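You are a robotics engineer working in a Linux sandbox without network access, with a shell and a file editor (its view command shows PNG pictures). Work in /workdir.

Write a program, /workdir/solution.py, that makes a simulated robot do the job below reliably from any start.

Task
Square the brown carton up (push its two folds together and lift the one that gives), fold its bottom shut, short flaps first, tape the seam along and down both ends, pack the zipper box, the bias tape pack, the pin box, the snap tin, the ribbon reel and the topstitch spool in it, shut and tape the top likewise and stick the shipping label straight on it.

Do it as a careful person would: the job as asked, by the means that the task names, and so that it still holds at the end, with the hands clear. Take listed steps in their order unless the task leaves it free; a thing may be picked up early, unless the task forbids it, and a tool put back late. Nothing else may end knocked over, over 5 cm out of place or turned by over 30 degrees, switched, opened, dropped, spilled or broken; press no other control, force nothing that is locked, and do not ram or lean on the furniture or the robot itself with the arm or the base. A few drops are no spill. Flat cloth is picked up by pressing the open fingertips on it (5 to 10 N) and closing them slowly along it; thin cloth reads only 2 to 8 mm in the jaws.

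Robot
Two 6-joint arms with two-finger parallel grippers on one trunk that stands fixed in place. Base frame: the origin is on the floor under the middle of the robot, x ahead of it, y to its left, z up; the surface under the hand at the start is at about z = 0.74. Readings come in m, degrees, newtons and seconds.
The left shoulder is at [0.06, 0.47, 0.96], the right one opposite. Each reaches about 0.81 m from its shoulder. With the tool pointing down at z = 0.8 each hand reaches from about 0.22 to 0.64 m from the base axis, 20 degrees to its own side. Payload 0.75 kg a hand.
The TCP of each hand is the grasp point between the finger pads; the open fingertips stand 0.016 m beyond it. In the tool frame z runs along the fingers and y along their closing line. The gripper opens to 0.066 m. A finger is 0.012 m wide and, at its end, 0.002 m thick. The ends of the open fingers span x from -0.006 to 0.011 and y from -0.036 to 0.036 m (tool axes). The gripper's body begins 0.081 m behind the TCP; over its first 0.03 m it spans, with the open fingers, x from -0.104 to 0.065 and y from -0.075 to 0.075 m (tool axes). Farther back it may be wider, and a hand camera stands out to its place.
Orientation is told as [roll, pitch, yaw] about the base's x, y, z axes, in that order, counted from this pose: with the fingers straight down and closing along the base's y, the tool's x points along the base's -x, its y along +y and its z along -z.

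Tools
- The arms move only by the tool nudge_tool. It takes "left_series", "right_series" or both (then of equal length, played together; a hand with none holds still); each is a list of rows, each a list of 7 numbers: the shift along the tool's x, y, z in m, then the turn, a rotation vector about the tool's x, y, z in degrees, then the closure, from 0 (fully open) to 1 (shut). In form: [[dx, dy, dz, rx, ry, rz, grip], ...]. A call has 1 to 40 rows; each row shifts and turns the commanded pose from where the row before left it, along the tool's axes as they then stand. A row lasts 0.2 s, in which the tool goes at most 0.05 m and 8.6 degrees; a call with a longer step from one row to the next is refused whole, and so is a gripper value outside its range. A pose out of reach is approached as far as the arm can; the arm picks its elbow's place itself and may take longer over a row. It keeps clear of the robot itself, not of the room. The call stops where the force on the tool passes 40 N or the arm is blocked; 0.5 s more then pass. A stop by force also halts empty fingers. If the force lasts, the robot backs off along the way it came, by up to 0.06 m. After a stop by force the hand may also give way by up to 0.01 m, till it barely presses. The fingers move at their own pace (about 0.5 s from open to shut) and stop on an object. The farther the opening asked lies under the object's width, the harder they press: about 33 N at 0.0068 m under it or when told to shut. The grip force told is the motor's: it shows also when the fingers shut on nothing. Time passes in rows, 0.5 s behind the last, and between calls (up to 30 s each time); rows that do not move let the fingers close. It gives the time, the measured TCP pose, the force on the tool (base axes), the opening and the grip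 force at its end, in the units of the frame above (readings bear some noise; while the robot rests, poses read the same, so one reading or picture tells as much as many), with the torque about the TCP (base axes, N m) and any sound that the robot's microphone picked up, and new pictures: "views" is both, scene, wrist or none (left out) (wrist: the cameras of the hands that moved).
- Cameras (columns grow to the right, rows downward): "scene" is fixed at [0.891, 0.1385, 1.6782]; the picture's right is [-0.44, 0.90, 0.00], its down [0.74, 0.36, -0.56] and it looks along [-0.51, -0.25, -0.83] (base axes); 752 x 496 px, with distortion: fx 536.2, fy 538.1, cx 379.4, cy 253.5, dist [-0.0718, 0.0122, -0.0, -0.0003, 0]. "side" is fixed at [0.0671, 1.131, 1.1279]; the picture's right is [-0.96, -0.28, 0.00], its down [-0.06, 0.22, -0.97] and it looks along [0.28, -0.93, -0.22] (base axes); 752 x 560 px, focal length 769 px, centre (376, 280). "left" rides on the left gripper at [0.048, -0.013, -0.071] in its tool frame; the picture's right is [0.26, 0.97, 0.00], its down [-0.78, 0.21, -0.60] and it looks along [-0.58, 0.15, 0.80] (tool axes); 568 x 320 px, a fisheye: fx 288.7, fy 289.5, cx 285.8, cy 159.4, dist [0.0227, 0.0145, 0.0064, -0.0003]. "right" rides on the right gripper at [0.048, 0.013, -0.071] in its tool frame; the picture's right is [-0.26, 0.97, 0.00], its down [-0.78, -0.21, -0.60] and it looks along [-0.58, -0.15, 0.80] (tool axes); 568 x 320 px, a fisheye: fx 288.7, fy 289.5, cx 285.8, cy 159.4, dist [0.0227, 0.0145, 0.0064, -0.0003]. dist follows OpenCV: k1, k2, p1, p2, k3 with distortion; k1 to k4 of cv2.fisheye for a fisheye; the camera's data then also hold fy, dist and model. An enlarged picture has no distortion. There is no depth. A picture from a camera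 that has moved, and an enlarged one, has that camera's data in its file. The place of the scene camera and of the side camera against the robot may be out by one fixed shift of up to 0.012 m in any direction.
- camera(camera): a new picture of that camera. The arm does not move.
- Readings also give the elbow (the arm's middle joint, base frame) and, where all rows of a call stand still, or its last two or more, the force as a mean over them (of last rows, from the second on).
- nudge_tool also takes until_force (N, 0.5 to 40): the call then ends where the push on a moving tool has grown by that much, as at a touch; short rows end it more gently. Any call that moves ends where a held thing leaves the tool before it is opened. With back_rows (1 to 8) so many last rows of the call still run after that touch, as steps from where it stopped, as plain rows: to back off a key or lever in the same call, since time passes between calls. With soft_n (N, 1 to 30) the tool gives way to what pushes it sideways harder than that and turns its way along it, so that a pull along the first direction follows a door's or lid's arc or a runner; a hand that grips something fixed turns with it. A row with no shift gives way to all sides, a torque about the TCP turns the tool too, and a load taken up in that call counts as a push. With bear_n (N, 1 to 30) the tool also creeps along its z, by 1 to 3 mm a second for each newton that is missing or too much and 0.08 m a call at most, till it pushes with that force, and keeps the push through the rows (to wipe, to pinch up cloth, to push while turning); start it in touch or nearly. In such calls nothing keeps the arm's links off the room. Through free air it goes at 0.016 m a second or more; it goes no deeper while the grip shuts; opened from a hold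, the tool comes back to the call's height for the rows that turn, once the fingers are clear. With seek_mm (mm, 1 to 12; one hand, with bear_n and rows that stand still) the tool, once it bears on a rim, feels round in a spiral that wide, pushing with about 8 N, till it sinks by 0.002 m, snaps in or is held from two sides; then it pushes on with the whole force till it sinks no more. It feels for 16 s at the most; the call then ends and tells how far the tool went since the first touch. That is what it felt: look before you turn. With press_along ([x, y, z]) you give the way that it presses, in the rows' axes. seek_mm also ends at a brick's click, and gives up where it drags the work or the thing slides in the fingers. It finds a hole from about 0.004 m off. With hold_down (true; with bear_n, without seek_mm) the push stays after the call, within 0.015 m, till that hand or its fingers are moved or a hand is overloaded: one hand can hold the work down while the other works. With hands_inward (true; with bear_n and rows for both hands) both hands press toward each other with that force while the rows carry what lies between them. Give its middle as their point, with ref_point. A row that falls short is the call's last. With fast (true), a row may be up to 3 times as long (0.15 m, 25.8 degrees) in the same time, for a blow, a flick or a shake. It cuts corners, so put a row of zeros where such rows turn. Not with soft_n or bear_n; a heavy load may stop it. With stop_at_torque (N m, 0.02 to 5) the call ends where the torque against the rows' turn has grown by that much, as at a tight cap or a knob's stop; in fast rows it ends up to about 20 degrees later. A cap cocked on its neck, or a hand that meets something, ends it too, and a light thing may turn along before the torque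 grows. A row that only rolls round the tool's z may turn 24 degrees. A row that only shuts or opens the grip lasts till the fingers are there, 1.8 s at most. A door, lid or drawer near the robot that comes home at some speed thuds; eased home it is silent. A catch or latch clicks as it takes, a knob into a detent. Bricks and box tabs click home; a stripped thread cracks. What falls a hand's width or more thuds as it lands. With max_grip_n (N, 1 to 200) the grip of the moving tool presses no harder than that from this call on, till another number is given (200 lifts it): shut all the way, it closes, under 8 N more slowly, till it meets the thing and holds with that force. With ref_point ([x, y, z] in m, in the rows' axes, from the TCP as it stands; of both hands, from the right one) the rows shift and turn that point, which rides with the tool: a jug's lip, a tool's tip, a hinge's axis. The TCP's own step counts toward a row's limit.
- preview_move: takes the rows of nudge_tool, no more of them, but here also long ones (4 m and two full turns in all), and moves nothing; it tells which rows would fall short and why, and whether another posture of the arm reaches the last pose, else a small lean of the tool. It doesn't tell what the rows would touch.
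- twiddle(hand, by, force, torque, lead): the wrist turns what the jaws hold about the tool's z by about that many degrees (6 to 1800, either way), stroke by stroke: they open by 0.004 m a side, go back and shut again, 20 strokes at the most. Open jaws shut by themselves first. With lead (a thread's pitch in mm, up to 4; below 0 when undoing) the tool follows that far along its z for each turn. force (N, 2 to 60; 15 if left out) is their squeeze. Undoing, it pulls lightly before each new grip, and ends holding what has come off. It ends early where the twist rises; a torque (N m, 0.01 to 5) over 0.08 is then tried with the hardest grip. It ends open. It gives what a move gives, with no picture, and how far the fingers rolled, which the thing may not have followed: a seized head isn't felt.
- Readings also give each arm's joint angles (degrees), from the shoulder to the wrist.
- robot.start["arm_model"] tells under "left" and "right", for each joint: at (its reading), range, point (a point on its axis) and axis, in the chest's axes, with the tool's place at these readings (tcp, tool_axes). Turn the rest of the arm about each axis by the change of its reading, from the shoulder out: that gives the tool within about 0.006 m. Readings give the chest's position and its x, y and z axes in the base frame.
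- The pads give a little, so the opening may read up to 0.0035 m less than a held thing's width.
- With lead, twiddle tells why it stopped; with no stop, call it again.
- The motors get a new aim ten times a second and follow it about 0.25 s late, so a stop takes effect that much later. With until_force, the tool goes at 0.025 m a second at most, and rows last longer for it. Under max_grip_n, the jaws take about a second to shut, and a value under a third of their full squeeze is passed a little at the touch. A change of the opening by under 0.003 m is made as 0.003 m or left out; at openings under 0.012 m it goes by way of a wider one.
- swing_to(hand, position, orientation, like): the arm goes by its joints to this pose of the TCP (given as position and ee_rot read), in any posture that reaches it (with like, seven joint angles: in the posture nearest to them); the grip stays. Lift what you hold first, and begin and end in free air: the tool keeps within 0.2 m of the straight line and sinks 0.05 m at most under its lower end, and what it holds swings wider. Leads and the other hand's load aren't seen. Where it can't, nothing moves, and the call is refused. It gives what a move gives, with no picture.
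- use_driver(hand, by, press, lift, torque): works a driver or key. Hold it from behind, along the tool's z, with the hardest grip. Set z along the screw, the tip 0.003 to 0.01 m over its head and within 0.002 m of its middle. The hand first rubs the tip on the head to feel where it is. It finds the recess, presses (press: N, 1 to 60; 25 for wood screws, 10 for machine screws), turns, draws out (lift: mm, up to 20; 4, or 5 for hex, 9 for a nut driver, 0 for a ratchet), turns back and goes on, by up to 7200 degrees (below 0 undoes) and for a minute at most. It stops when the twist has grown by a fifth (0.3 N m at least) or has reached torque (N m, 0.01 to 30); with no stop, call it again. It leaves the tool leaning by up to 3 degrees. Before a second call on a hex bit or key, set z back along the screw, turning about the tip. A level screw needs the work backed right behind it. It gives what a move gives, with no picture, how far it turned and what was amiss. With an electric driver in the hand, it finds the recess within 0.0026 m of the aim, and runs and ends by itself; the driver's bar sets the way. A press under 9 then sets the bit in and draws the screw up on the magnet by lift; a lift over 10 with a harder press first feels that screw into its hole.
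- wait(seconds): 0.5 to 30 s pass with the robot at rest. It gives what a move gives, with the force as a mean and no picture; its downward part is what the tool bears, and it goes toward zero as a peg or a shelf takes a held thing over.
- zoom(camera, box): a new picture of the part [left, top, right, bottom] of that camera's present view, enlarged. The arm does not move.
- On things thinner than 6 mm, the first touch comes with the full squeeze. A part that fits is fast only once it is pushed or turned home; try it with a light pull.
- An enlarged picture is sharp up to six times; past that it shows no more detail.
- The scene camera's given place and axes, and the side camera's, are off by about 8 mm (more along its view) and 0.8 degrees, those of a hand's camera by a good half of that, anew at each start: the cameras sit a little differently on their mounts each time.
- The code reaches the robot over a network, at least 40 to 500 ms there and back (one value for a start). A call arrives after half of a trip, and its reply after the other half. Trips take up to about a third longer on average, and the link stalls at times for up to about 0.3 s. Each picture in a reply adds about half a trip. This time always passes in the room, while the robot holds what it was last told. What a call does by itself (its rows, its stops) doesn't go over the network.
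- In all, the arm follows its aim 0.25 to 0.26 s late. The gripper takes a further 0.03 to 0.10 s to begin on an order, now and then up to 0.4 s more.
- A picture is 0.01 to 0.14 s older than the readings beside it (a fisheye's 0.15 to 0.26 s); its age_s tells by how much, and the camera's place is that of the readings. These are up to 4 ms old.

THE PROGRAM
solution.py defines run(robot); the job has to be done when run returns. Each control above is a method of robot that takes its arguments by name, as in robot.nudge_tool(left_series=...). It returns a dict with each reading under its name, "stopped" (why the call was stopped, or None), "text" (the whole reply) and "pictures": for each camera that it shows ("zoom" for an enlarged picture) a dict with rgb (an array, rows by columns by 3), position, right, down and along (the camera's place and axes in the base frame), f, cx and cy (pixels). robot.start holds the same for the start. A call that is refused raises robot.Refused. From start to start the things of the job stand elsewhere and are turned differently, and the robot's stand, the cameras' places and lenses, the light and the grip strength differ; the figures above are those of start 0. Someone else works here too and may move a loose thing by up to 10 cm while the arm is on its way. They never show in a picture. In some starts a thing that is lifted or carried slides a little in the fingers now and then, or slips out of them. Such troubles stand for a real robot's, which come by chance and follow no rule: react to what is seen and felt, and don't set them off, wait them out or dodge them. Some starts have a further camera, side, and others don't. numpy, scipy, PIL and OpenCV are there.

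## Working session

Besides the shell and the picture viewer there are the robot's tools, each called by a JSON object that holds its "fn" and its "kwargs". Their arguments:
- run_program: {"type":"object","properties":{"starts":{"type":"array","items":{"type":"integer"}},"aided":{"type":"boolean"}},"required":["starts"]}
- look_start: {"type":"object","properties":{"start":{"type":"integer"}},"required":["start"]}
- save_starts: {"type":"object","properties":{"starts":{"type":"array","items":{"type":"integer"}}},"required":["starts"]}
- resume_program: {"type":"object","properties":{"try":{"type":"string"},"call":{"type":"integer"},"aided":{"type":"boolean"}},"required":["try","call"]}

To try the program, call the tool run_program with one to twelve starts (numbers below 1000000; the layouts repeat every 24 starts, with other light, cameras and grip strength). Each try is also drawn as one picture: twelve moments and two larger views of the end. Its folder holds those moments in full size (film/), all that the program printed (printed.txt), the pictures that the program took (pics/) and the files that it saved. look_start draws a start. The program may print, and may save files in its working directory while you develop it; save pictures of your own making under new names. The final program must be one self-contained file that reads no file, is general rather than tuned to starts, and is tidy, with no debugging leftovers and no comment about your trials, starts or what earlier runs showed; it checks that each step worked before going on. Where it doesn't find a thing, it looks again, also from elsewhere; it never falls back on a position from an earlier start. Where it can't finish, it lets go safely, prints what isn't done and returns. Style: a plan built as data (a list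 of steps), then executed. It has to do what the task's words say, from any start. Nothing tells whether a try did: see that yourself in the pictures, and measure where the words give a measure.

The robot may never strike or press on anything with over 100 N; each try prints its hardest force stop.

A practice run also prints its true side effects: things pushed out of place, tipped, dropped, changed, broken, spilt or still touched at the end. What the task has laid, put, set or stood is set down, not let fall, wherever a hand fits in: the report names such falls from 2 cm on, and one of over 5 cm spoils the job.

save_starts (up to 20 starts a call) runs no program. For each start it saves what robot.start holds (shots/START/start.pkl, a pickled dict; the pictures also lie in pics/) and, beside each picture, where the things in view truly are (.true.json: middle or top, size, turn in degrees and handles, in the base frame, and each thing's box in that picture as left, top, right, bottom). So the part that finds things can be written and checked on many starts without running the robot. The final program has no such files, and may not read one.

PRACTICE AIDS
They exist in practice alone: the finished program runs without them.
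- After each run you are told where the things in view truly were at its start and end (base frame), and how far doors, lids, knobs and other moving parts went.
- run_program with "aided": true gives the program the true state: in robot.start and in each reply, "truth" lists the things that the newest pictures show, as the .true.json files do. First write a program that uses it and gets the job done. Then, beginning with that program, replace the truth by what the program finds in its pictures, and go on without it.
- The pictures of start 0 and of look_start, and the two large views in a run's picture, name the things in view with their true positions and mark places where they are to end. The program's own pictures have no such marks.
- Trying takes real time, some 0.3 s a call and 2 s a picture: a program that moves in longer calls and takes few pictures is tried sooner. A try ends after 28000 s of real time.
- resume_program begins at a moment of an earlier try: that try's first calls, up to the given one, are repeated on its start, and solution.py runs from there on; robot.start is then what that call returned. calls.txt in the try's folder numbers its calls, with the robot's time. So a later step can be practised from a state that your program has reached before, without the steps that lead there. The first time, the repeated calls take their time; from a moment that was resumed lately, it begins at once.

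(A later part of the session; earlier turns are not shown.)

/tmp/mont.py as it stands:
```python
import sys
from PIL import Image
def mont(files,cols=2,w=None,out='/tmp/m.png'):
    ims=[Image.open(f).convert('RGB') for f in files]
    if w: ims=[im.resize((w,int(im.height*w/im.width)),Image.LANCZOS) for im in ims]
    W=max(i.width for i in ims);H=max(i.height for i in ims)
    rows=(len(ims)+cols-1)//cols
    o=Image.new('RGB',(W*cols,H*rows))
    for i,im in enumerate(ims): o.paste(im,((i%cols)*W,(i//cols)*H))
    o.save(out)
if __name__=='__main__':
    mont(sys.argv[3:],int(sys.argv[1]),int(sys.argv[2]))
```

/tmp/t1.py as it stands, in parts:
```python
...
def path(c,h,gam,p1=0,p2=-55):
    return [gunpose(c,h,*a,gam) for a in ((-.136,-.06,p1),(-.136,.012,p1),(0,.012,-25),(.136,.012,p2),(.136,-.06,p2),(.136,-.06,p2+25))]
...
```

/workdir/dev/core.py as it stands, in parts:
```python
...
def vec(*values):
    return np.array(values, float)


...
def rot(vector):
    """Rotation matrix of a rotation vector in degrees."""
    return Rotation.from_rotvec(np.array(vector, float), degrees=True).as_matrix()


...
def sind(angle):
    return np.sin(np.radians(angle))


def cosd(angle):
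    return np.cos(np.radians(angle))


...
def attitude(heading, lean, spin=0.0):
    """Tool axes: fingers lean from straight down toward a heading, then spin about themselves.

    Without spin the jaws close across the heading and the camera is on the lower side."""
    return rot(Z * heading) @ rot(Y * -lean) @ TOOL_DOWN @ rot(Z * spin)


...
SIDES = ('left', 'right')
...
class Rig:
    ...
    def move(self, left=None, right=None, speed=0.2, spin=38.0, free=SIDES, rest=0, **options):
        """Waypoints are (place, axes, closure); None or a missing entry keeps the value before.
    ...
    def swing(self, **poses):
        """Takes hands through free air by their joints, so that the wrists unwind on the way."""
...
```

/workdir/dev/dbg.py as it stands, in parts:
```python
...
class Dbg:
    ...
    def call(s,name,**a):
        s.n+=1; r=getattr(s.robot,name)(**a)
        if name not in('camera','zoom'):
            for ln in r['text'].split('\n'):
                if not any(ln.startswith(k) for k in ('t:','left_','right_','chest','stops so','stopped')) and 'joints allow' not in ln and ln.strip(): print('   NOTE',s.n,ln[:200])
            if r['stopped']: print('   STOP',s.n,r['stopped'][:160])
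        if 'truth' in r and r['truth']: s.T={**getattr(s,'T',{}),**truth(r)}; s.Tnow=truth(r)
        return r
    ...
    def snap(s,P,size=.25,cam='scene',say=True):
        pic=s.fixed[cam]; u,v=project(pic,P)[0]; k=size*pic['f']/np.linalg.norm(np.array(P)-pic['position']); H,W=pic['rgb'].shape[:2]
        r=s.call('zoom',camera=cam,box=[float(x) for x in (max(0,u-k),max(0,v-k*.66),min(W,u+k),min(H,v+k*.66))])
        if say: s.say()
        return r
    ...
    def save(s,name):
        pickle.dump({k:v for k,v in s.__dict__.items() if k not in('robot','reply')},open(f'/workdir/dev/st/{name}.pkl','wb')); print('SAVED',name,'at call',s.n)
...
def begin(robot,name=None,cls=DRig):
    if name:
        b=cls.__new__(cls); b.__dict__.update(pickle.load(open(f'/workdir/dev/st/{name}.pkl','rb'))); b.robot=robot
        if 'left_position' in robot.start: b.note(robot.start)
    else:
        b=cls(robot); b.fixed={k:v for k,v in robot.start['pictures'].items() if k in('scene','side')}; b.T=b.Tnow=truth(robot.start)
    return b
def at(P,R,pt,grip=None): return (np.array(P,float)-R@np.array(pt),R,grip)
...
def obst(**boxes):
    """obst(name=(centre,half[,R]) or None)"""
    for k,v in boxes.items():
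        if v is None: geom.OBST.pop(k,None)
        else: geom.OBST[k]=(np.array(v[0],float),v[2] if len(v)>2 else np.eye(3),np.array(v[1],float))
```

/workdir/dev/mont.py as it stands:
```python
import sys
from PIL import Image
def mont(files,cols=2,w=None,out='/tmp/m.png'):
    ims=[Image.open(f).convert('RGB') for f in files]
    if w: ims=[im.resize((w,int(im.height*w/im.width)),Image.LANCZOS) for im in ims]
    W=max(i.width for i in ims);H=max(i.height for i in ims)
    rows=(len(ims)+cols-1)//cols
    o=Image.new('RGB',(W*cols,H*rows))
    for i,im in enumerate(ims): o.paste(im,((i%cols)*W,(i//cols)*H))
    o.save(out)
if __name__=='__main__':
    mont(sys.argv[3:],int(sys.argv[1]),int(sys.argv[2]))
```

```bash
cd /workdir; ls dev; wc -l dev/*.py
```

```text
__pycache__
core.py
dbg.py
dry.py
geom.py
lib.py
mont.py
servo_fit.py
st
viz.py
x_crease.py
x_long.py
x_short.py
x_tipup.py
x_yaw.py
  222 dev/core.py
   59 dev/dbg.py
   61 dev/dry.py
   25 dev/geom.py
  109 dev/lib.py
   12 dev/mont.py
   25 dev/servo_fit.py
   43 dev/viz.py
   19 dev/x_crease.py
   23 dev/x_long.py
   23 dev/x_short.py
   27 dev/x_tipup.py
   33 dev/x_yaw.py
  681 total
```

```bash
cd /workdir; cat dev/core.py; cat dev/dbg.py
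```

```text
import numpy as np
from scipy.spatial.transform import Rotation

# ---------------------------------------------------------------- geometry

X, Y, Z = np.eye(3)
TOOL_DOWN = np.diag([-1.0, 1.0, -1.0])


def vec(*values):
    return np.array(values, float)


def unit(v):
    return np.asarray(v, float) / np.linalg.norm(v)


def rot(vector):
    """Rotation matrix of a rotation vector in degrees."""
    return Rotation.from_rotvec(np.array(vector, float), degrees=True).as_matrix()


def rotvec(matrix):
    return Rotation.from_matrix(matrix).as_rotvec(degrees=True)


def sind(angle):
    return np.sin(np.radians(angle))


def cosd(angle):
    return np.cos(np.radians(angle))


def wrap(angle, period=360.0):
    return (angle + period / 2) % period - period / 2


def attitude(heading, lean, spin=0.0):
    """Tool axes: fingers lean from straight down toward a heading, then spin about themselves.

    Without spin the jaws close across the heading and the camera is on the lower side."""
    return rot(Z * heading) @ rot(Y * -lean) @ TOOL_DOWN @ rot(Z * spin)


# ---------------------------------------------------------------- arms

SIDES = ('left', 'right')
UPPER_ARM, FOREARM, HAND = vec(0.0595, 0, 0.3), 0.3, 0.2
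JOINT_MIN, JOINT_MAX = vec(-170, -104, 6, -174, -104, -174), vec(170, 69, 176, 174, 125, 174)
ROW_SHIFT, ROW_TURN, CALL_ROWS = 0.0495, 8.5, 40
OPENING = 0.066


class Setback(Exception):
    """A step did not come out as it should."""


class Arm:
    """Kinematics of one arm, and a model of how its soft joints trail their command."""

    def __init__(self, side):
        self.side = side
        self.sign = 1.0 if side == 'right' else -1.0
        self.shoulder = vec(0.06, -0.47 * self.sign, 0.96)
        self.way = np.zeros(6)
        self.grip = 0.0
        self.load = 1.0

    def read(self, reply):
        self.p = np.array(reply[self.side + '_position'])
        self.R = Rotation.from_euler('xyz', reply[self.side + '_ee_rot'], degrees=True).as_matrix() @ TOOL_DOWN
        self.q = np.delete(np.array(reply[self.side + '_joint angles'], float), 2)
        self.width = reply[self.side + '_width']
        self.force = np.array(reply[self.side + '_wrist_force'])

    def chain(self, q):
        """Tool pose, joint axes and points on them."""
        waist = rot(Z * self.sign * q[0])
        upper = waist @ rot(Y * q[1])
        elbow = self.shoulder + upper @ UPPER_ARM
        fore = upper @ rot(Y * q[2]) @ rot(Z * self.sign * q[3])
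        wrist = elbow + FOREARM * fore[:, 2]
        R = fore @ rot(Y * q[4]) @ rot(Z * self.sign * q[5])
        axes = np.array([self.sign * Z, waist[:, 1], waist[:, 1], self.sign * fore[:, 2], fore[:, 1],
                         self.sign * R[:, 2]])
        points = np.array([self.shoulder, self.shoulder, elbow, wrist, wrist, wrist])
        return wrist + HAND * R[:, 2], R, axes, points

    def joints(self, p, R, near=None):
        """Joint angles for a pose, in the wrist posture nearest to `near`; None if it is too far off."""
        w = p - HAND * R[:, 2] - self.shoulder
        a, b, d = np.linalg.norm(UPPER_ARM), FOREARM, np.linalg.norm(w)
        if d > a + b - 0.001:
            return None
        bend = np.arccos(np.clip((d * d - a * a - b * b) / (2 * a * b), -1, 1))
        rise = np.arctan2(np.hypot(w[0], w[1]), w[2]) - np.arctan2(b * np.sin(bend), a + b * np.cos(bend))
        waist, crook = np.arctan2(w[1], w[0]), np.arctan2(UPPER_ARM[0], UPPER_ARM[2])
        M = (rot(Z * np.degrees(waist)) @ rot(Y * np.degrees(rise + bend))).T @ R
        q = np.degrees([self.sign * waist, rise - crook, bend + crook, self.sign * np.arctan2(M[1, 2], M[0, 2]),
                        np.arccos(np.clip(M[2, 2], -1, 1)), self.sign * np.arctan2(M[2, 1], -M[2, 0])])
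        if near is None:
            return q
        options = [q, q * vec(1, 1, 1, 1, -1, 1) + vec(0, 0, 0, 180, 0, 180)]
        return min((near + wrap(option - near) for option in options), key=lambda o: np.abs(o - near).sum())

    def lag(self, q, way):
        """How far each joint rests from its command after turning the given way: sag less friction."""
        p, R, axes, points = self.chain(q)
        lever = -np.cross(axes, p - 0.11 * R[:, 2] - points)[:, 2] * self.load
        friction = vec(0.22, 0.33 + 1.7 * abs(lever[1]), 0.5, 0.18, 0.28, 0.22)
        return vec(0, 2.4, 1.3, 5.0, 3.0, 0) * lever - way * friction

    def rebase(self):
        """In free air the command follows from the readings."""
        self.goal = (self.p, self.R)
        self.goal_q = self.joints(self.p, self.R, self.q)
        if self.goal_q is None:
            self.goal_q = self.q
        self.aim = self.chain(self.goal_q - self.lag(self.goal_q, self.way))[:2]

    def command(self, p, R):
        """The pose to ask for, so that the arm comes to the one given."""
        q = self.joints(p, R, self.goal_q)
        if q is None or (q < JOINT_MIN).any() or (q > JOINT_MAX).any():
            raise Setback(f'the {self.side} arm does not reach {np.round(p, 3)}, joints {q}')
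        self.way = np.clip(self.way + (q - self.goal_q) / 0.15, -1, 1)
        self.goal, self.goal_q = (p, R), q
        return self.chain(q - self.lag(q, self.way))[:2]


def between(a, b, share):
    return a[0] + (b[0] - a[0]) * share, a[1] @ rot(rotvec(a[1].T @ b[1]) * share)


def row_count(a, b, shift, turn):
    return max(1, int(np.ceil(max(np.linalg.norm(b[0] - a[0]) / shift,
                                  np.linalg.norm(rotvec(a[1].T @ b[1])) / turn) - 1e-6)))


class Rig:
    """Moves both hands through waypoints given in the base frame."""

    def __init__(self, robot):
        self.robot = robot
        self.arms = {side: Arm(side) for side in SIDES}
        self.left, self.right = self.arms['left'], self.arms['right']
        self.note(robot.start)
        for arm in self.arms.values():
            arm.rebase()

    def note(self, reply):
        self.reply = reply
        for arm in self.arms.values():
            arm.read(reply)

    def call(self, name, **arguments):
        return getattr(self.robot, name)(**arguments)

    def move(self, left=None, right=None, speed=0.2, spin=38.0, free=SIDES, rest=0, **options):
        """Waypoints are (place, axes, closure); None or a missing entry keeps the value before.

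        `free` names the hands that end in free air. Returns why the move was stopped, or None."""
        paths = {side: path if isinstance(path, list) else [path]
                 for side, path in zip(SIDES, (left, right)) if path is not None}
        rows = {side: [] for side in paths}
        for index in range(max(map(len, paths.values()))):
            starts, ends = {}, {}
            for side, path in paths.items():
                arm = self.arms[side]
                p, R, grip = (*path[min(index, len(path) - 1)], None, None)[:3]
                starts[side] = arm.goal
                ends[side] = (arm.goal[0] if p is None else p, arm.goal[1] if R is None else R)
                arm.grip = arm.grip if grip is None else float(grip)
            count = max(row_count(starts[side], ends[side], speed * 0.2, spin * 0.2) for side in paths)
            for step in range(1, count + 1):
                self.add_rows(rows, {side: self.arms[side].command(*between(starts[side], ends[side], step / count))
                                     for side in paths})
        for _ in range(rest):
            self.add_rows(rows, {side: self.arms[side].aim for side in paths})
        for first in range(0, len(rows[next(iter(paths))]), CALL_ROWS):
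            series = {side + '_series': rows[side][first:first + CALL_ROWS] for side in paths}
            self.note(self.call('nudge_tool', views='none', **series, **options))
            if self.reply['stopped']:
                break
        for side in paths:
            arm = self.arms[side]
            if self.reply['stopped'] or side in free:
                arm.rebase()
            if self.reply['stopped']:
                arm.aim = (arm.p, arm.R)
        return self.reply['stopped']

    def swing(self, **poses):
        """Takes hands through free air by their joints, so that the wrists unwind on the way."""
        ends = {side: self.arms[side].joints(*pose[:2]) for side, pose in poses.items()}
        if any(q is None for q in ends.values()):
            raise Setback('a hand does not reach its place')
        count = int(max(np.abs(q - self.arms[side].goal_q).max() for side, q in ends.items()) / 4) + 1
        paths = {side: [(*self.arms[side].chain(between_joints)[:2], (*poses[side], None)[2])
                        for between_joints in np.linspace(self.arms[side].goal_q, q, count + 1)[1:]]
                 for side, q in ends.items()}
        return self.move(**paths, speed=0.24, spin=42)

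    def add_rows(self, rows, aims):
        starts = {side: self.arms[side].aim for side in aims}
        count = max(row_count(starts[side], aims[side], ROW_SHIFT, ROW_TURN) for side in aims)
        for side, aim in aims.items():
            arm = self.arms[side]
            for step in range(1, count + 1):
                (p, R), arm.aim = arm.aim, between(starts[side], aim, step / count)
                rows[side].append([*map(float, R.T @ (arm.aim[0] - p)), *map(float, rotvec(R.T @ arm.aim[1])),
                                   arm.grip])

    def settle(self, within=0.002, tries=3, **poses):
        """Corrects hands in free air until they read close to their poses."""
        for _ in range(tries):
            poses = {side: pose for side, pose in poses.items()
                     if np.linalg.norm(self.arms[side].p - pose[0]) > within}
            if not poses:
                return
            self.move(**poses, rest=1)
import os,pickle,time
from core import *
import lib
from lib import project,truth
np.set_printoptions(precision=3,suppress=True,linewidth=160)
f_=lambda v:','.join('%d'%round(x) for x in v)
class Dbg:
    n=0; quiet=False
    def call(s,name,**a):
        s.n+=1; r=getattr(s.robot,name)(**a)
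        if name not in('camera','zoom'):
            for ln in r['text'].split('\n'):
                if not any(ln.startswith(k) for k in ('t:','left_','right_','chest','stops so','stopped')) and 'joints allow' not in ln and ln.strip(): print('   NOTE',s.n,ln[:200])
            if r['stopped']: print('   STOP',s.n,r['stopped'][:160])
        if 'truth' in r and r['truth']: s.T={**getattr(s,'T',{}),**truth(r)}; s.Tnow=truth(r)
        return r
    def rep(s,h,tag='',want=None,pt=(0,0,0),q=False):
        a=s.arms[h]; g=want or a.goal; pt=np.array(pt)
        print(f"[{s.n}]{tag} {h[0]} p={f_((a.p+a.R@pt)*1000)} e={f_((a.p+a.R@pt-g[0]-g[1]@pt)*1000)} r={f_(rotvec(a.R@g[1].T))} F={f_(a.force)} w={a.width*1000:.0f}"+(f" q={f_(a.q)}" if q else ''))
    def snap(s,P,size=.25,cam='scene',say=True):
        pic=s.fixed[cam]; u,v=project(pic,P)[0]; k=size*pic['f']/np.linalg.norm(np.array(P)-pic['position']); H,W=pic['rgb'].shape[:2]
        r=s.call('zoom',camera=cam,box=[float(x) for x in (max(0,u-k),max(0,v-k*.66),min(W,u+k),min(H,v+k*.66))])
        if say: s.say()
        return r
    def say(s):
        T=getattr(s,'Tnow',{}); out=[]
        for n,t in sorted(T.items()):
            if 'now' in t and 'back wall' not in n: out.append(''.join(w[0] for w in n.split()[2:4])+'=%d'%t['now'])
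        o=lambda n:(f"{n.split()[-1]}({f_(np.array(T[n]['centre'])*1000)} yaw {T[n].get('yaw')} tilt {T[n].get('tilt')}) " if n in T else '')
        print(f'   [{s.n}] T',o('brown carton')+o('red tape gun'),' '.join(out))
    def save(s,name):
        pickle.dump({k:v for k,v in s.__dict__.items() if k not in('robot','reply')},open(f'/workdir/dev/st/{name}.pkl','wb')); print('SAVED',name,'at call',s.n)
class DRig(Dbg,Rig): pass
def begin(robot,name=None,cls=DRig):
    if name:
        b=cls.__new__(cls); b.__dict__.update(pickle.load(open(f'/workdir/dev/st/{name}.pkl','rb'))); b.robot=robot
        if 'left_position' in robot.start: b.note(robot.start)
    else:
        b=cls(robot); b.fixed={k:v for k,v in robot.start['pictures'].items() if k in('scene','side')}; b.T=b.Tnow=truth(robot.start)
    return b
def at(P,R,pt,grip=None): return (np.array(P,float)-R@np.array(pt),R,grip)
from scipy.optimize import least_squares
def gun_true(b,guess):
    t=b.T['red tape gun']; c=np.array(t['centre']); h=np.array(t['handles'][0])
    def res(x):
        G=rot(x)@guess; hz=np.hypot(G[0,0],G[1,0])
        return np.r_[(G@vec(-.093,-.017,0)-(h-c))*1000,np.degrees(np.arccos(G[2,2]))-t['tilt'],wrap(np.degrees(np.arctan2(G[1,0],G[0,0]))-t['yaw'])*hz*(hz>.3)]
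    s=least_squares(res,np.zeros(3)); return c,rot(s.x)@guess
def gun_in_tool(b,guess,say=True):
    r=b.right; c,G=gun_true(b,r.R@guess); Gt=r.R.T@G; ro=r.R.T@(c+G@vec(.141,-.05,0)-r.p)
    if say: print('      gun: roller',f_((c+G@vec(.141,-.05,0))*1000),'in tool',f_(ro*1000),'turn',f_(rotvec(Gt@TOOL_DOWN)),'w',f_(G[:,2]*100),'phi %.0f'%np.degrees(np.arctan2(-G[2,1],-G[2,0])))
    return Gt,ro

import geom
def obst(**boxes):
    """obst(name=(centre,half[,R]) or None)"""
    for k,v in boxes.items():
        if v is None: geom.OBST.pop(k,None)
        else: geom.OBST[k]=(np.array(v[0],float),v[2] if len(v)>2 else np.eye(3),np.array(v[1],float))
```

```bash
cd /workdir; cat dev/x_yaw.py; echo -------; cat dev/x_long.py; echo -------; cat dev/x_crease.py
```

```text
import sys
sys.path.insert(0,'/workdir/dev')
from dbg import *
tip=vec(0,0,.016)
def paths(P): return {h:[p[h] for p in P] for h in SIDES}
def run(robot):
    b=begin(robot,'short'); L,Rr=b.left,b.right
    c=vec(.433,-.073,.926)
    def rep(t): b.rep('left',t,None,tip); b.rep('right','',None,tip)
    obst(tube=(c-Z*.05,(.089,.124,.138)))
    def grip(c,yaw,g,z=.055): return (c+rot(Z*yaw)@vec(-.087,0,z),attitude(yaw-90,0,0),g)
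    b.move(left=[(L.p+vec(-.03,.12,.02),)],right=[(Rr.p+vec(0,-.04,.08),)])
    b.swing(right=grip(c+vec(0,-.08,0),3,.3,.125)); b.move(right=grip(c,3,.3,.125)); obst(tube=None)
    b.move(right=grip(c,3,.3),speed=.1); b.move(right=grip(c,3,1),rest=3,free=()); b.rep('right','pinch')
    c2=vec(.46,-.11,.926)
    b.move(right=[grip(c+(c2-c)*k,3+87*k,1,.058) for k in np.linspace(0,1,10)],speed=.1,spin=30,free=(),rest=2); b.rep('right','turned'); b.snap(c2,.25)
    b.move(right=grip(c2,90,.3),rest=2); b.move(right=grip(c2,90,.3,.125)); b.snap(c2,.25)
    b.save('yawed')
    t=b.T['brown carton']
    if abs(t['yaw'])<30: c=np.array(t['centre'])*vec(1,1,0)+rot(Z*t['yaw'])@vec(0,.087,.926); C=rot(Z*t['yaw'])
    else: c=c2; C=np.eye(3)
    obst(tube=(c-Z*.05,(.124,.089,.138)))
    def flap(a,r=.055):
        y=.089-r*sind(a)+.004*cosd(a); z=r*cosd(a)+.004*sind(a)
        return dict(right=at(c+C@vec(.03,-y,z),C@attitude(90,np.interp(a,(0,90),(55,35)),90),tip,1),
                    left=at(c+C@vec(-.03,y,z+.007),C@attitude(-45,40,180),vec(0,.035,.016),0))
    b.move(right=(Rr.p+vec(0,-.08,0),))
    b.swing(**{h:(p[0]+Y*(.03 if h=='left' else -.03),p[1],p[2]) for h,p in flap(-30).items()})
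    obst(tube=(c-Z*.095,(.124,.089,.092)))
    b.move(**paths([flap(a) for a in (-30,0,20,40,60,75,90,95)]),speed=.1,free=()); rep('90'); b.snap(c,.25)
    b.move(left=at(c+C@vec(-.02,0,.002),C@attitude(-45,40,180),tip,0),speed=.05,free=()); rep('astride')
    b.move(right=[flap(a)['right'] for a in (70,40,0)]); b.rep('left','hold',None,tip); b.snap(c,.2); b.call('camera',camera='left')
    b.c,b.C=c,C; b.save('held')
-------
import sys
sys.path.insert(0,'/workdir/dev')
from dbg import *
tip=vec(0,0,.016)
def paths(P): return {h:[p[h] for p in P] for h in SIDES}
def run(robot):
    b=begin(robot,'yawed'); L,Rr=b.left,b.right
    def rep(t): b.rep('left',t,None,tip); b.rep('right','',None,tip)
    t=b.T['brown carton']
    if abs(t['yaw'])<30: c=np.array(t['centre'])*vec(1,1,0)+rot(Z*t['yaw'])@vec(0,.087,.926); C=rot(Z*t['yaw'])
    else: c=c2; C=np.eye(3)
    obst(tube=(c-Z*.05,(.124,.089,.138)))
    def flap(a,r=.055):
        y=.089-r*sind(a)+.004*cosd(a); z=r*cosd(a)+.004*sind(a)
        return dict(right=at(c+C@vec(.03,-y,z),C@attitude(90,np.interp(a,(0,90),(55,35)),90),tip,1),
                    left=at(c+C@vec(-.03,y,z+.009),C@attitude(-45,40,0),vec(0,-.035,.016),0))
    b.move(right=(Rr.p+vec(0,-.08,0),))
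    b.swing(**{h:(p[0]+Y*(.03 if h=='left' else -.03),p[1],p[2]) for h,p in flap(-30).items()})
    obst(tube=(c-Z*.095,(.124,.089,.092)))
    b.move(**paths([flap(a) for a in (-30,0,20,40,60,75,90,95)]),speed=.1,free=()); rep('90'); b.snap(c,.25)
    b.move(left=at(c+C@vec(-.02,0,.005),C@attitude(-45,40,0),tip,0),speed=.05,free=()); rep('astride')
    b.move(right=[flap(a)['right'] for a in (70,40,0)]); b.rep('left','hold',None,tip); b.snap(c,.2); b.call('camera',camera='left')
    b.c,b.C=c,C; b.save('held')
-------
import sys
sys.path.insert(0,'/workdir/dev')
from dbg import *
tip=vec(0,0,.016)
def paths(P): return {h:[p[h] for p in P] for h in SIDES}
def run(robot):
    b=begin(robot,'short'); L,Rr=b.left,b.right
    c=vec(.433,-.074,.926); C=rot(Z*3)
    def rep(t): b.rep('left',t,None,tip); b.rep('right','',None,tip)
    obst(near=(c+vec(-.087,0,.044),(.002,.12,.044)),far=(c+vec(.087,0,.044),(.002,.12,.044)))
    def crease(d,z,w):
        return {h:at(c+C@vec(.012,s*(.12-d+w/2),z),C@attitude(0,12,0),tip,1-w/.066) for h,s in (('left',1),('right',-1))}
    b.move(left=(L.p+vec(0,.03,.04),),right=(Rr.p+vec(0,-.03,.04),))
    b.swing(**crease(.045,.06,.066)); b.snap(c,.25)
    b.move(**crease(.045,-.035,.066),speed=.08,free=()); rep('in'); b.snap(c,.25)
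    for w in (.04,.026,.018,.012):
        b.move(**crease(w/2+.001,-.035,w),speed=.04,rest=3,free=()); rep(str(w)); b.snap(c,.25)
    b.move(**crease(.04,-.035,.066),rest=2,free=()); b.move(**crease(.04,.06,.066),speed=.08); b.snap(c,.25)
    b.save('creased')
```

```bash
cd /workdir; cat > solution.py <<'EOF'
import sys
sys.path.insert(0,'/workdir/dev')
from dbg import *
tip=vec(0,0,.016)
def paths(P): return {h:[p[h] for p in P] for h in SIDES}
def run(robot):
    b=begin(robot,'creased'); L,Rr=b.left,b.right
    c=vec(.434,-.078,.926)
    def rep(t): b.rep('left',t,None,tip); b.rep('right','',None,tip)
    obst(tube=(c-Z*.05,(.089,.124,.138)))
    def grip(c,yaw,g,z=.055): return (c+rot(Z*yaw)@vec(-.087,0,z),attitude(yaw-90,0,0),g)
    b.move(left=[(L.p+vec(0,.03,.05),),(L.p+vec(-.03,.15,.05),)],right=[(Rr.p+vec(0,0,.05),),(Rr.p+vec(0,-.06,.08),)])
    b.swing(right=grip(c+vec(0,-.08,0),3,.3,.125)); b.move(right=grip(c,3,.3,.125)); obst(tube=None)
    b.move(right=grip(c,3,.3),speed=.1); b.move(right=grip(c,3,1),rest=3,free=()); b.rep('right','pinch')
    c2=vec(.46,-.12,.926)
    b.move(right=[grip(c+(c2-c)*k,3+87*k,1,.055) for k in np.linspace(0,1,10)],speed=.1,spin=30,free=(),rest=2); b.rep('right','turned')
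    b.move(right=grip(c2,90,.3),rest=2); b.move(right=grip(c2,90,.3,.125)); b.snap(c2,.25)
    t=b.T['brown carton']
    if abs(t['yaw'])<30: c=np.array(t['centre'])*vec(1,1,0)+rot(Z*t['yaw'])@vec(0,.087,.926); C=rot(Z*t['yaw'])
    else: c=c2; C=np.eye(3)
    b.c,b.C=c,C; b.save('yawed2')
    obst(tube=(c-Z*.05,(.124,.089,.138)))
    def flap(a,r=.055):
        y=.089-r*sind(a)+.004*cosd(a); z=r*cosd(a)+.004*sind(a)
        return dict(right=at(c+C@vec(.03,-y,z),C@attitude(90,np.interp(a,(0,90),(55,35)),90),tip,1),
                    left=at(c+C@vec(-.03,y,z+.009),C@attitude(-45,40,0),vec(0,-.035,.016),0))
    b.move(right=(Rr.p+vec(0,-.08,0),))
    b.swing(**{h:(p[0]+Y*(.03 if h=='left' else -.03),p[1],p[2]) for h,p in flap(-30).items()})
    obst(tube=(c-Z*.095,(.124,.089,.092)))
    b.move(**paths([flap(a) for a in (-30,0,20,40,60,75,90,95)]),speed=.1,free=()); rep('90'); b.snap(c,.25)
    b.move(left=at(c+C@vec(-.02,0,.005),C@attitude(-45,40,0),tip,0),speed=.05,free=()); rep('astride')
    b.move(right=[flap(a)['right'] for a in (70,40,0)]); b.rep('left','hold',None,tip); b.snap(c,.2); b.call('camera',camera='left')
    b.save('held')
EOF
cat dev/dry.py; python3 dev/dry.py 23
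```

```text
"""dry run: python3 dev/dry.py START  (ideal arms, no contacts but a crude table)"""
import sys,json,pickle,importlib.util,os
sys.path.insert(0,'/workdir/dev')
from core import *
import lib,dbg,geom
from scipy.spatial import cKDTree
class Fake:
    class Refused(Exception): pass
    def __init__(s,k):
        s.start=pickle.load(open(f'/workdir/shots/{k}/start.pkl','rb')); T={}
        for c in ('left','right','side','scene'):
            f=f'/workdir/shots/{k}/pics/000_{c}.true.json'
            if os.path.exists(f): T.update({t['name']:t for t in json.load(open(f))['things']})
        s.start['truth']=list(T.values()); s.A={h:Arm(h) for h in SIDES}; s.t=0; s.minq5=99
        for a in s.A.values(): a.read(s.start); a.rebase()
    def adopt(s,b):
        import copy; s.A=copy.deepcopy(b.arms)
    def reply(s):
        r=dict(s.start,text='',stopped=None,t=s.t)
        for h,a in s.A.items():
            r[h+'_position']=a.p; r[h+'_ee_rot']=lib.R2rpy(a.R); r[h+'_joint angles']=np.insert(a.q,2,0); r[h+'_width']=max(.02*(a.grip>.9),.066*(1-a.grip))
        return r
    def nudge_tool(s,**k):
        n=max(len(k.get(h+'_series',[])) for h in SIDES); worst={}; s.n=getattr(s,'n',0)+1
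        for i in range(n):
            for h,a in s.A.items():
                if h+'_series' not in k: continue
                row=k[h+'_series'][i]
                assert np.linalg.norm(row[:3])<=.05 and np.linalg.norm(row[3:6])<=8.6
                a.aim=(a.aim[0]+a.aim[1]@row[:3],a.aim[1]@rot(row[3:6])); a.grip=row[6]
                qc=a.joints(*a.aim,a.q)
                if qc is None: continue
                lo=qc+a.lag(a.q,np.ones(6)); hi=qc+a.lag(a.q,-np.ones(6)); q=np.clip(a.q,lo,hi)
                if np.abs(q-a.q).max()>22: print('   DRY: fast joints',h,np.round(a.q),np.round(q))
                a.q=q; a.p,a.R=a.chain(q)[:2]
            C={h:geom.cloud(a,a.q,.066*(1-a.grip)) for h,a in s.A.items()}
            for h in SIDES:
                if h+'_series' not in k: continue
                for part,P in C[h].items():
                    for name,box in {**geom.BASE,**geom.OBST}.items():
                        d=geom.sdf(P,*box).min()-geom.RAD.get(part,0); key=f'{h[0]}.{part}/{name}'
                        if d<(0 if part=='tip' else .004 if part=='finger' else .015): worst[key]=min(worst.get(key,(9,)),(d,i))
            d=cKDTree(np.vstack(list(C['left'].values()))).query(np.vstack(list(C['right'].values())))[0].min()
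            if d<.035: worst['hands']=min(worst.get('hands',(9,)),(d,i))
        if worst:
            import traceback; ln=[f.lineno for f in traceback.extract_stack() if f.filename.endswith('solution.py')]
            print('   near',ln,' '.join(f'{k}={d*1000:.0f}@{i}/{n}' for k,(d,i) in worst.items()))
        s.t+=.2*n+.7
        return s.reply()
    def wait(s,seconds): s.t+=seconds; return s.reply()
    def camera(s,camera): return dict(pictures=s.start['pictures'],truth=s.start['truth'])
    def zoom(s,camera,box): return dict(pictures={'zoom':s.start['pictures'][camera]},truth=s.start['truth'])
if __name__=='__main__':
    f=Fake(int(sys.argv[1])); dbg.Dbg.save=lambda s,n:None; dbg.Dbg.say=lambda s:None
    ob=dbg.begin
    def begin(robot,name=None,**k):
        if name: st=robot.start; robot.start={}; b=ob(robot,name,**k); robot.start=st; robot.adopt(b); return b
        return ob(robot,name,**k)
    dbg.begin=begin
    if len(sys.argv)<3: dbg.Dbg.rep=lambda *a,**k:None
    os.chdir('/tmp'); sp=importlib.util.spec_from_file_location('sol','/workdir/solution.py'); m=importlib.util.module_from_spec(sp); sp.loader.exec_module(m); m.run(f); print('dry ok, t=%.0f'%f.t)
   near [12] l.tip/tube=-17@0/7 r.tip/tube=-10@0/7
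dry ok, t=31
```

{"fn": "resume_program", "kwargs": {"try": "039_start23", "call": 86, "aided": true}}

```text
start 23: the program ran to its end; ended at 209 s after 17 calls; force stops 0; side effects: parcel back bottom is still touched; picture: runs/040_start23/film.png
truly, at the start (base frame, m): brown carton middle [0.477, -0.055, 0.742], turned -90.0 degrees; zipper box middle [0.337, 0.163, 0.754], turned -59.0 degrees; brown carton inside top [0.432, -0.055, 0.828], turned -90.0 degrees; bias tape pack middle [0.474, 0.132, 0.751], turned 70.0 degrees; pin box middle [0.558, 0.334, 0.752], turned 9.0 degrees; snap tin middle [0.445, 0.342, 0.755], turned 91.0 degrees; ribbon reel middle [0.467, 0.267, 0.754], turned 104.0 degrees; topstitch spool middle [0.377, 0.316, 0.768], turned 40.0 degrees; shipping label middle [0.672, 0.21, 0.815], turned -90.0 degrees; brown carton left bottom flap middle [0.387, -0.02, 0.749], turned to 0.0 degrees (shut 90.0, open 0.0); brown carton front bottom flap middle [0.383, -0.055, 0.742], turned to 0.0 degrees (shut 90.0, open 0.0); brown carton back bottom flap middle [0.383, -0.225, 0.752], turned to 0.0 degrees (shut 90.0, open 0.0); brown carton left wall middle [0.477, -0.02, 0.749], turned to 2.0 degrees (shut 90.0, open 0.0); brown carton right bottom flap middle [0.387, -0.26, 0.745], turned to -0.0 degrees (shut 90.0, open 0.0); brown carton back wall middle [0.477, -0.225, 0.752], turned to 178.0 degrees (shut 90.0, open 0.0); brown carton right wall middle [0.477, -0.26, 0.745], turned to 2.0 degrees (shut 90.0, open 0.0)
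truly, at the end (base frame, m): brown carton middle [0.482, -0.15, 0.876], turned 23.0 degrees; zipper box middle [0.337, 0.163, 0.754], turned -59.0 degrees; brown carton inside top [0.449, -0.07, 0.921], turned 23.0 degrees; bias tape pack middle [0.472, 0.162, 0.751], turned 80.0 degrees; pin box middle [0.558, 0.334, 0.752], turned 9.0 degrees; snap tin middle [0.445, 0.342, 0.755], turned 91.0 degrees; ribbon reel middle [0.467, 0.267, 0.754], turned 104.0 degrees; topstitch spool middle [0.377, 0.316, 0.768], turned 40.0 degrees; shipping label middle [0.672, 0.21, 0.815], turned -90.0 degrees; brown carton left bottom flap middle [0.378, -0.1, 0.92], turned to 94.7 degrees (shut 90.0, open 0.0); brown carton front bottom flap middle [0.482, -0.149, 0.97], turned to 1.4 degrees (shut 90.0, open 0.0); brown carton back bottom flap middle [0.436, -0.027, 0.937], turned to 77.0 degrees (shut 90.0, open 0.0); brown carton left wall middle [0.338, -0.116, 0.876], turned to 88.6 degrees (shut 90.0, open 0.0); brown carton right bottom flap middle [0.523, -0.038, 0.919], turned to 96.0 degrees (shut 90.0, open 0.0); brown carton back wall middle [0.42, 0.012, 0.876], turned to 91.4 degrees (shut 90.0, open 0.0); brown carton front top flap middle [0.483, -0.151, 0.783], turned to -1.2 degrees (shut 90.0, open 0.0)
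truly, parts that move: brown carton left bottom flap turns from 90 (shut) to 0 (open) degrees: 0 at the start, 0 to 162.7 on the way, 94.7 at the end; brown carton front bottom flap turns from 90 (shut) to 0 (open) degrees: 0 at the start, -0.5 to 1.5 on the way, 1.4 at the end; brown carton back bottom flap turns from 90 (shut) to 0 (open) degrees: 0 at the start, -0.2 to 86.9 on the way, 77 at the end; brown carton left wall turns from 90 (shut) to 0 (open) degrees: 2 at the start, 2 to 90.6 on the way, 88.6 at the end; brown carton right bottom flap turns from 90 (shut) to 0 (open) degrees: -0 at the start, -0 to 165.6 on the way, 96 at the end; brown carton back wall turns from 90 (shut) to 0 (open) degrees: 178 at the start, 89.4 to 178 on the way, 91.4 at the end; brown carton right wall turns from 90 (shut) to 0 (open) degrees: 2 at the start, 2 to 90.6 on the way, 88 at the end; brown carton right top flap turns from 90 (shut) to 0 (open) degrees: -0 at the start, -0 to -0 on the way, -0 at the end
[91]pinch r p=346,-82,978 e=-1,1,-3 r=0,0,0 F=1,4,1 w=3
[92]turned r p=461,-207,984 e=1,0,3 r=0,0,-1 F=-5,-3,-2 w=3
   [95] T carton(453,-212,876 yaw 0.0 tilt 90)  bb=0 fb=1 lb=94 lw=87 rb=96 rw=87
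SAVED yawed2 at call 95
[98]90 l p=450,-65,940 e=2,1,6 r=0,-1,0 F=0,2,6 w=66
[98] r p=487,-161,932 e=4,-2,7 r=0,-1,-1 F=0,-6,15 w=0
   [99] T carton(490,-152,876 yaw 24.0 tilt 90)  bb=86 fb=1 lb=94 lw=88 rb=96 rw=88
[100]astride l p=436,-124,937 e=3,1,6 r=0,-1,0 F=-4,6,1 w=66
[100] r p=483,-158,925 e=0,1,0 r=0,0,0 F=0,0,2 w=0
[101]hold l p=436,-125,937 e=3,0,6 r=0,-1,0 F=-2,6,1 w=66
   [102] T carton(482,-150,876 yaw 23.0 tilt 90)  bb=77 fb=1 ft=-1 lb=94 lw=88 rb=96
SAVED held at call 103
```

```bash
cd /workdir; ls runs/040_start23/pics; python3 dev/mont.py 2 700 runs/040_start23/pics/*.png
```

```text
115_zoom.json
115_zoom.png
126_zoom.json
126_zoom.png
130_zoom.json
130_zoom.png
134_zoom.json
134_zoom.png
135_left.json
135_left.png
```

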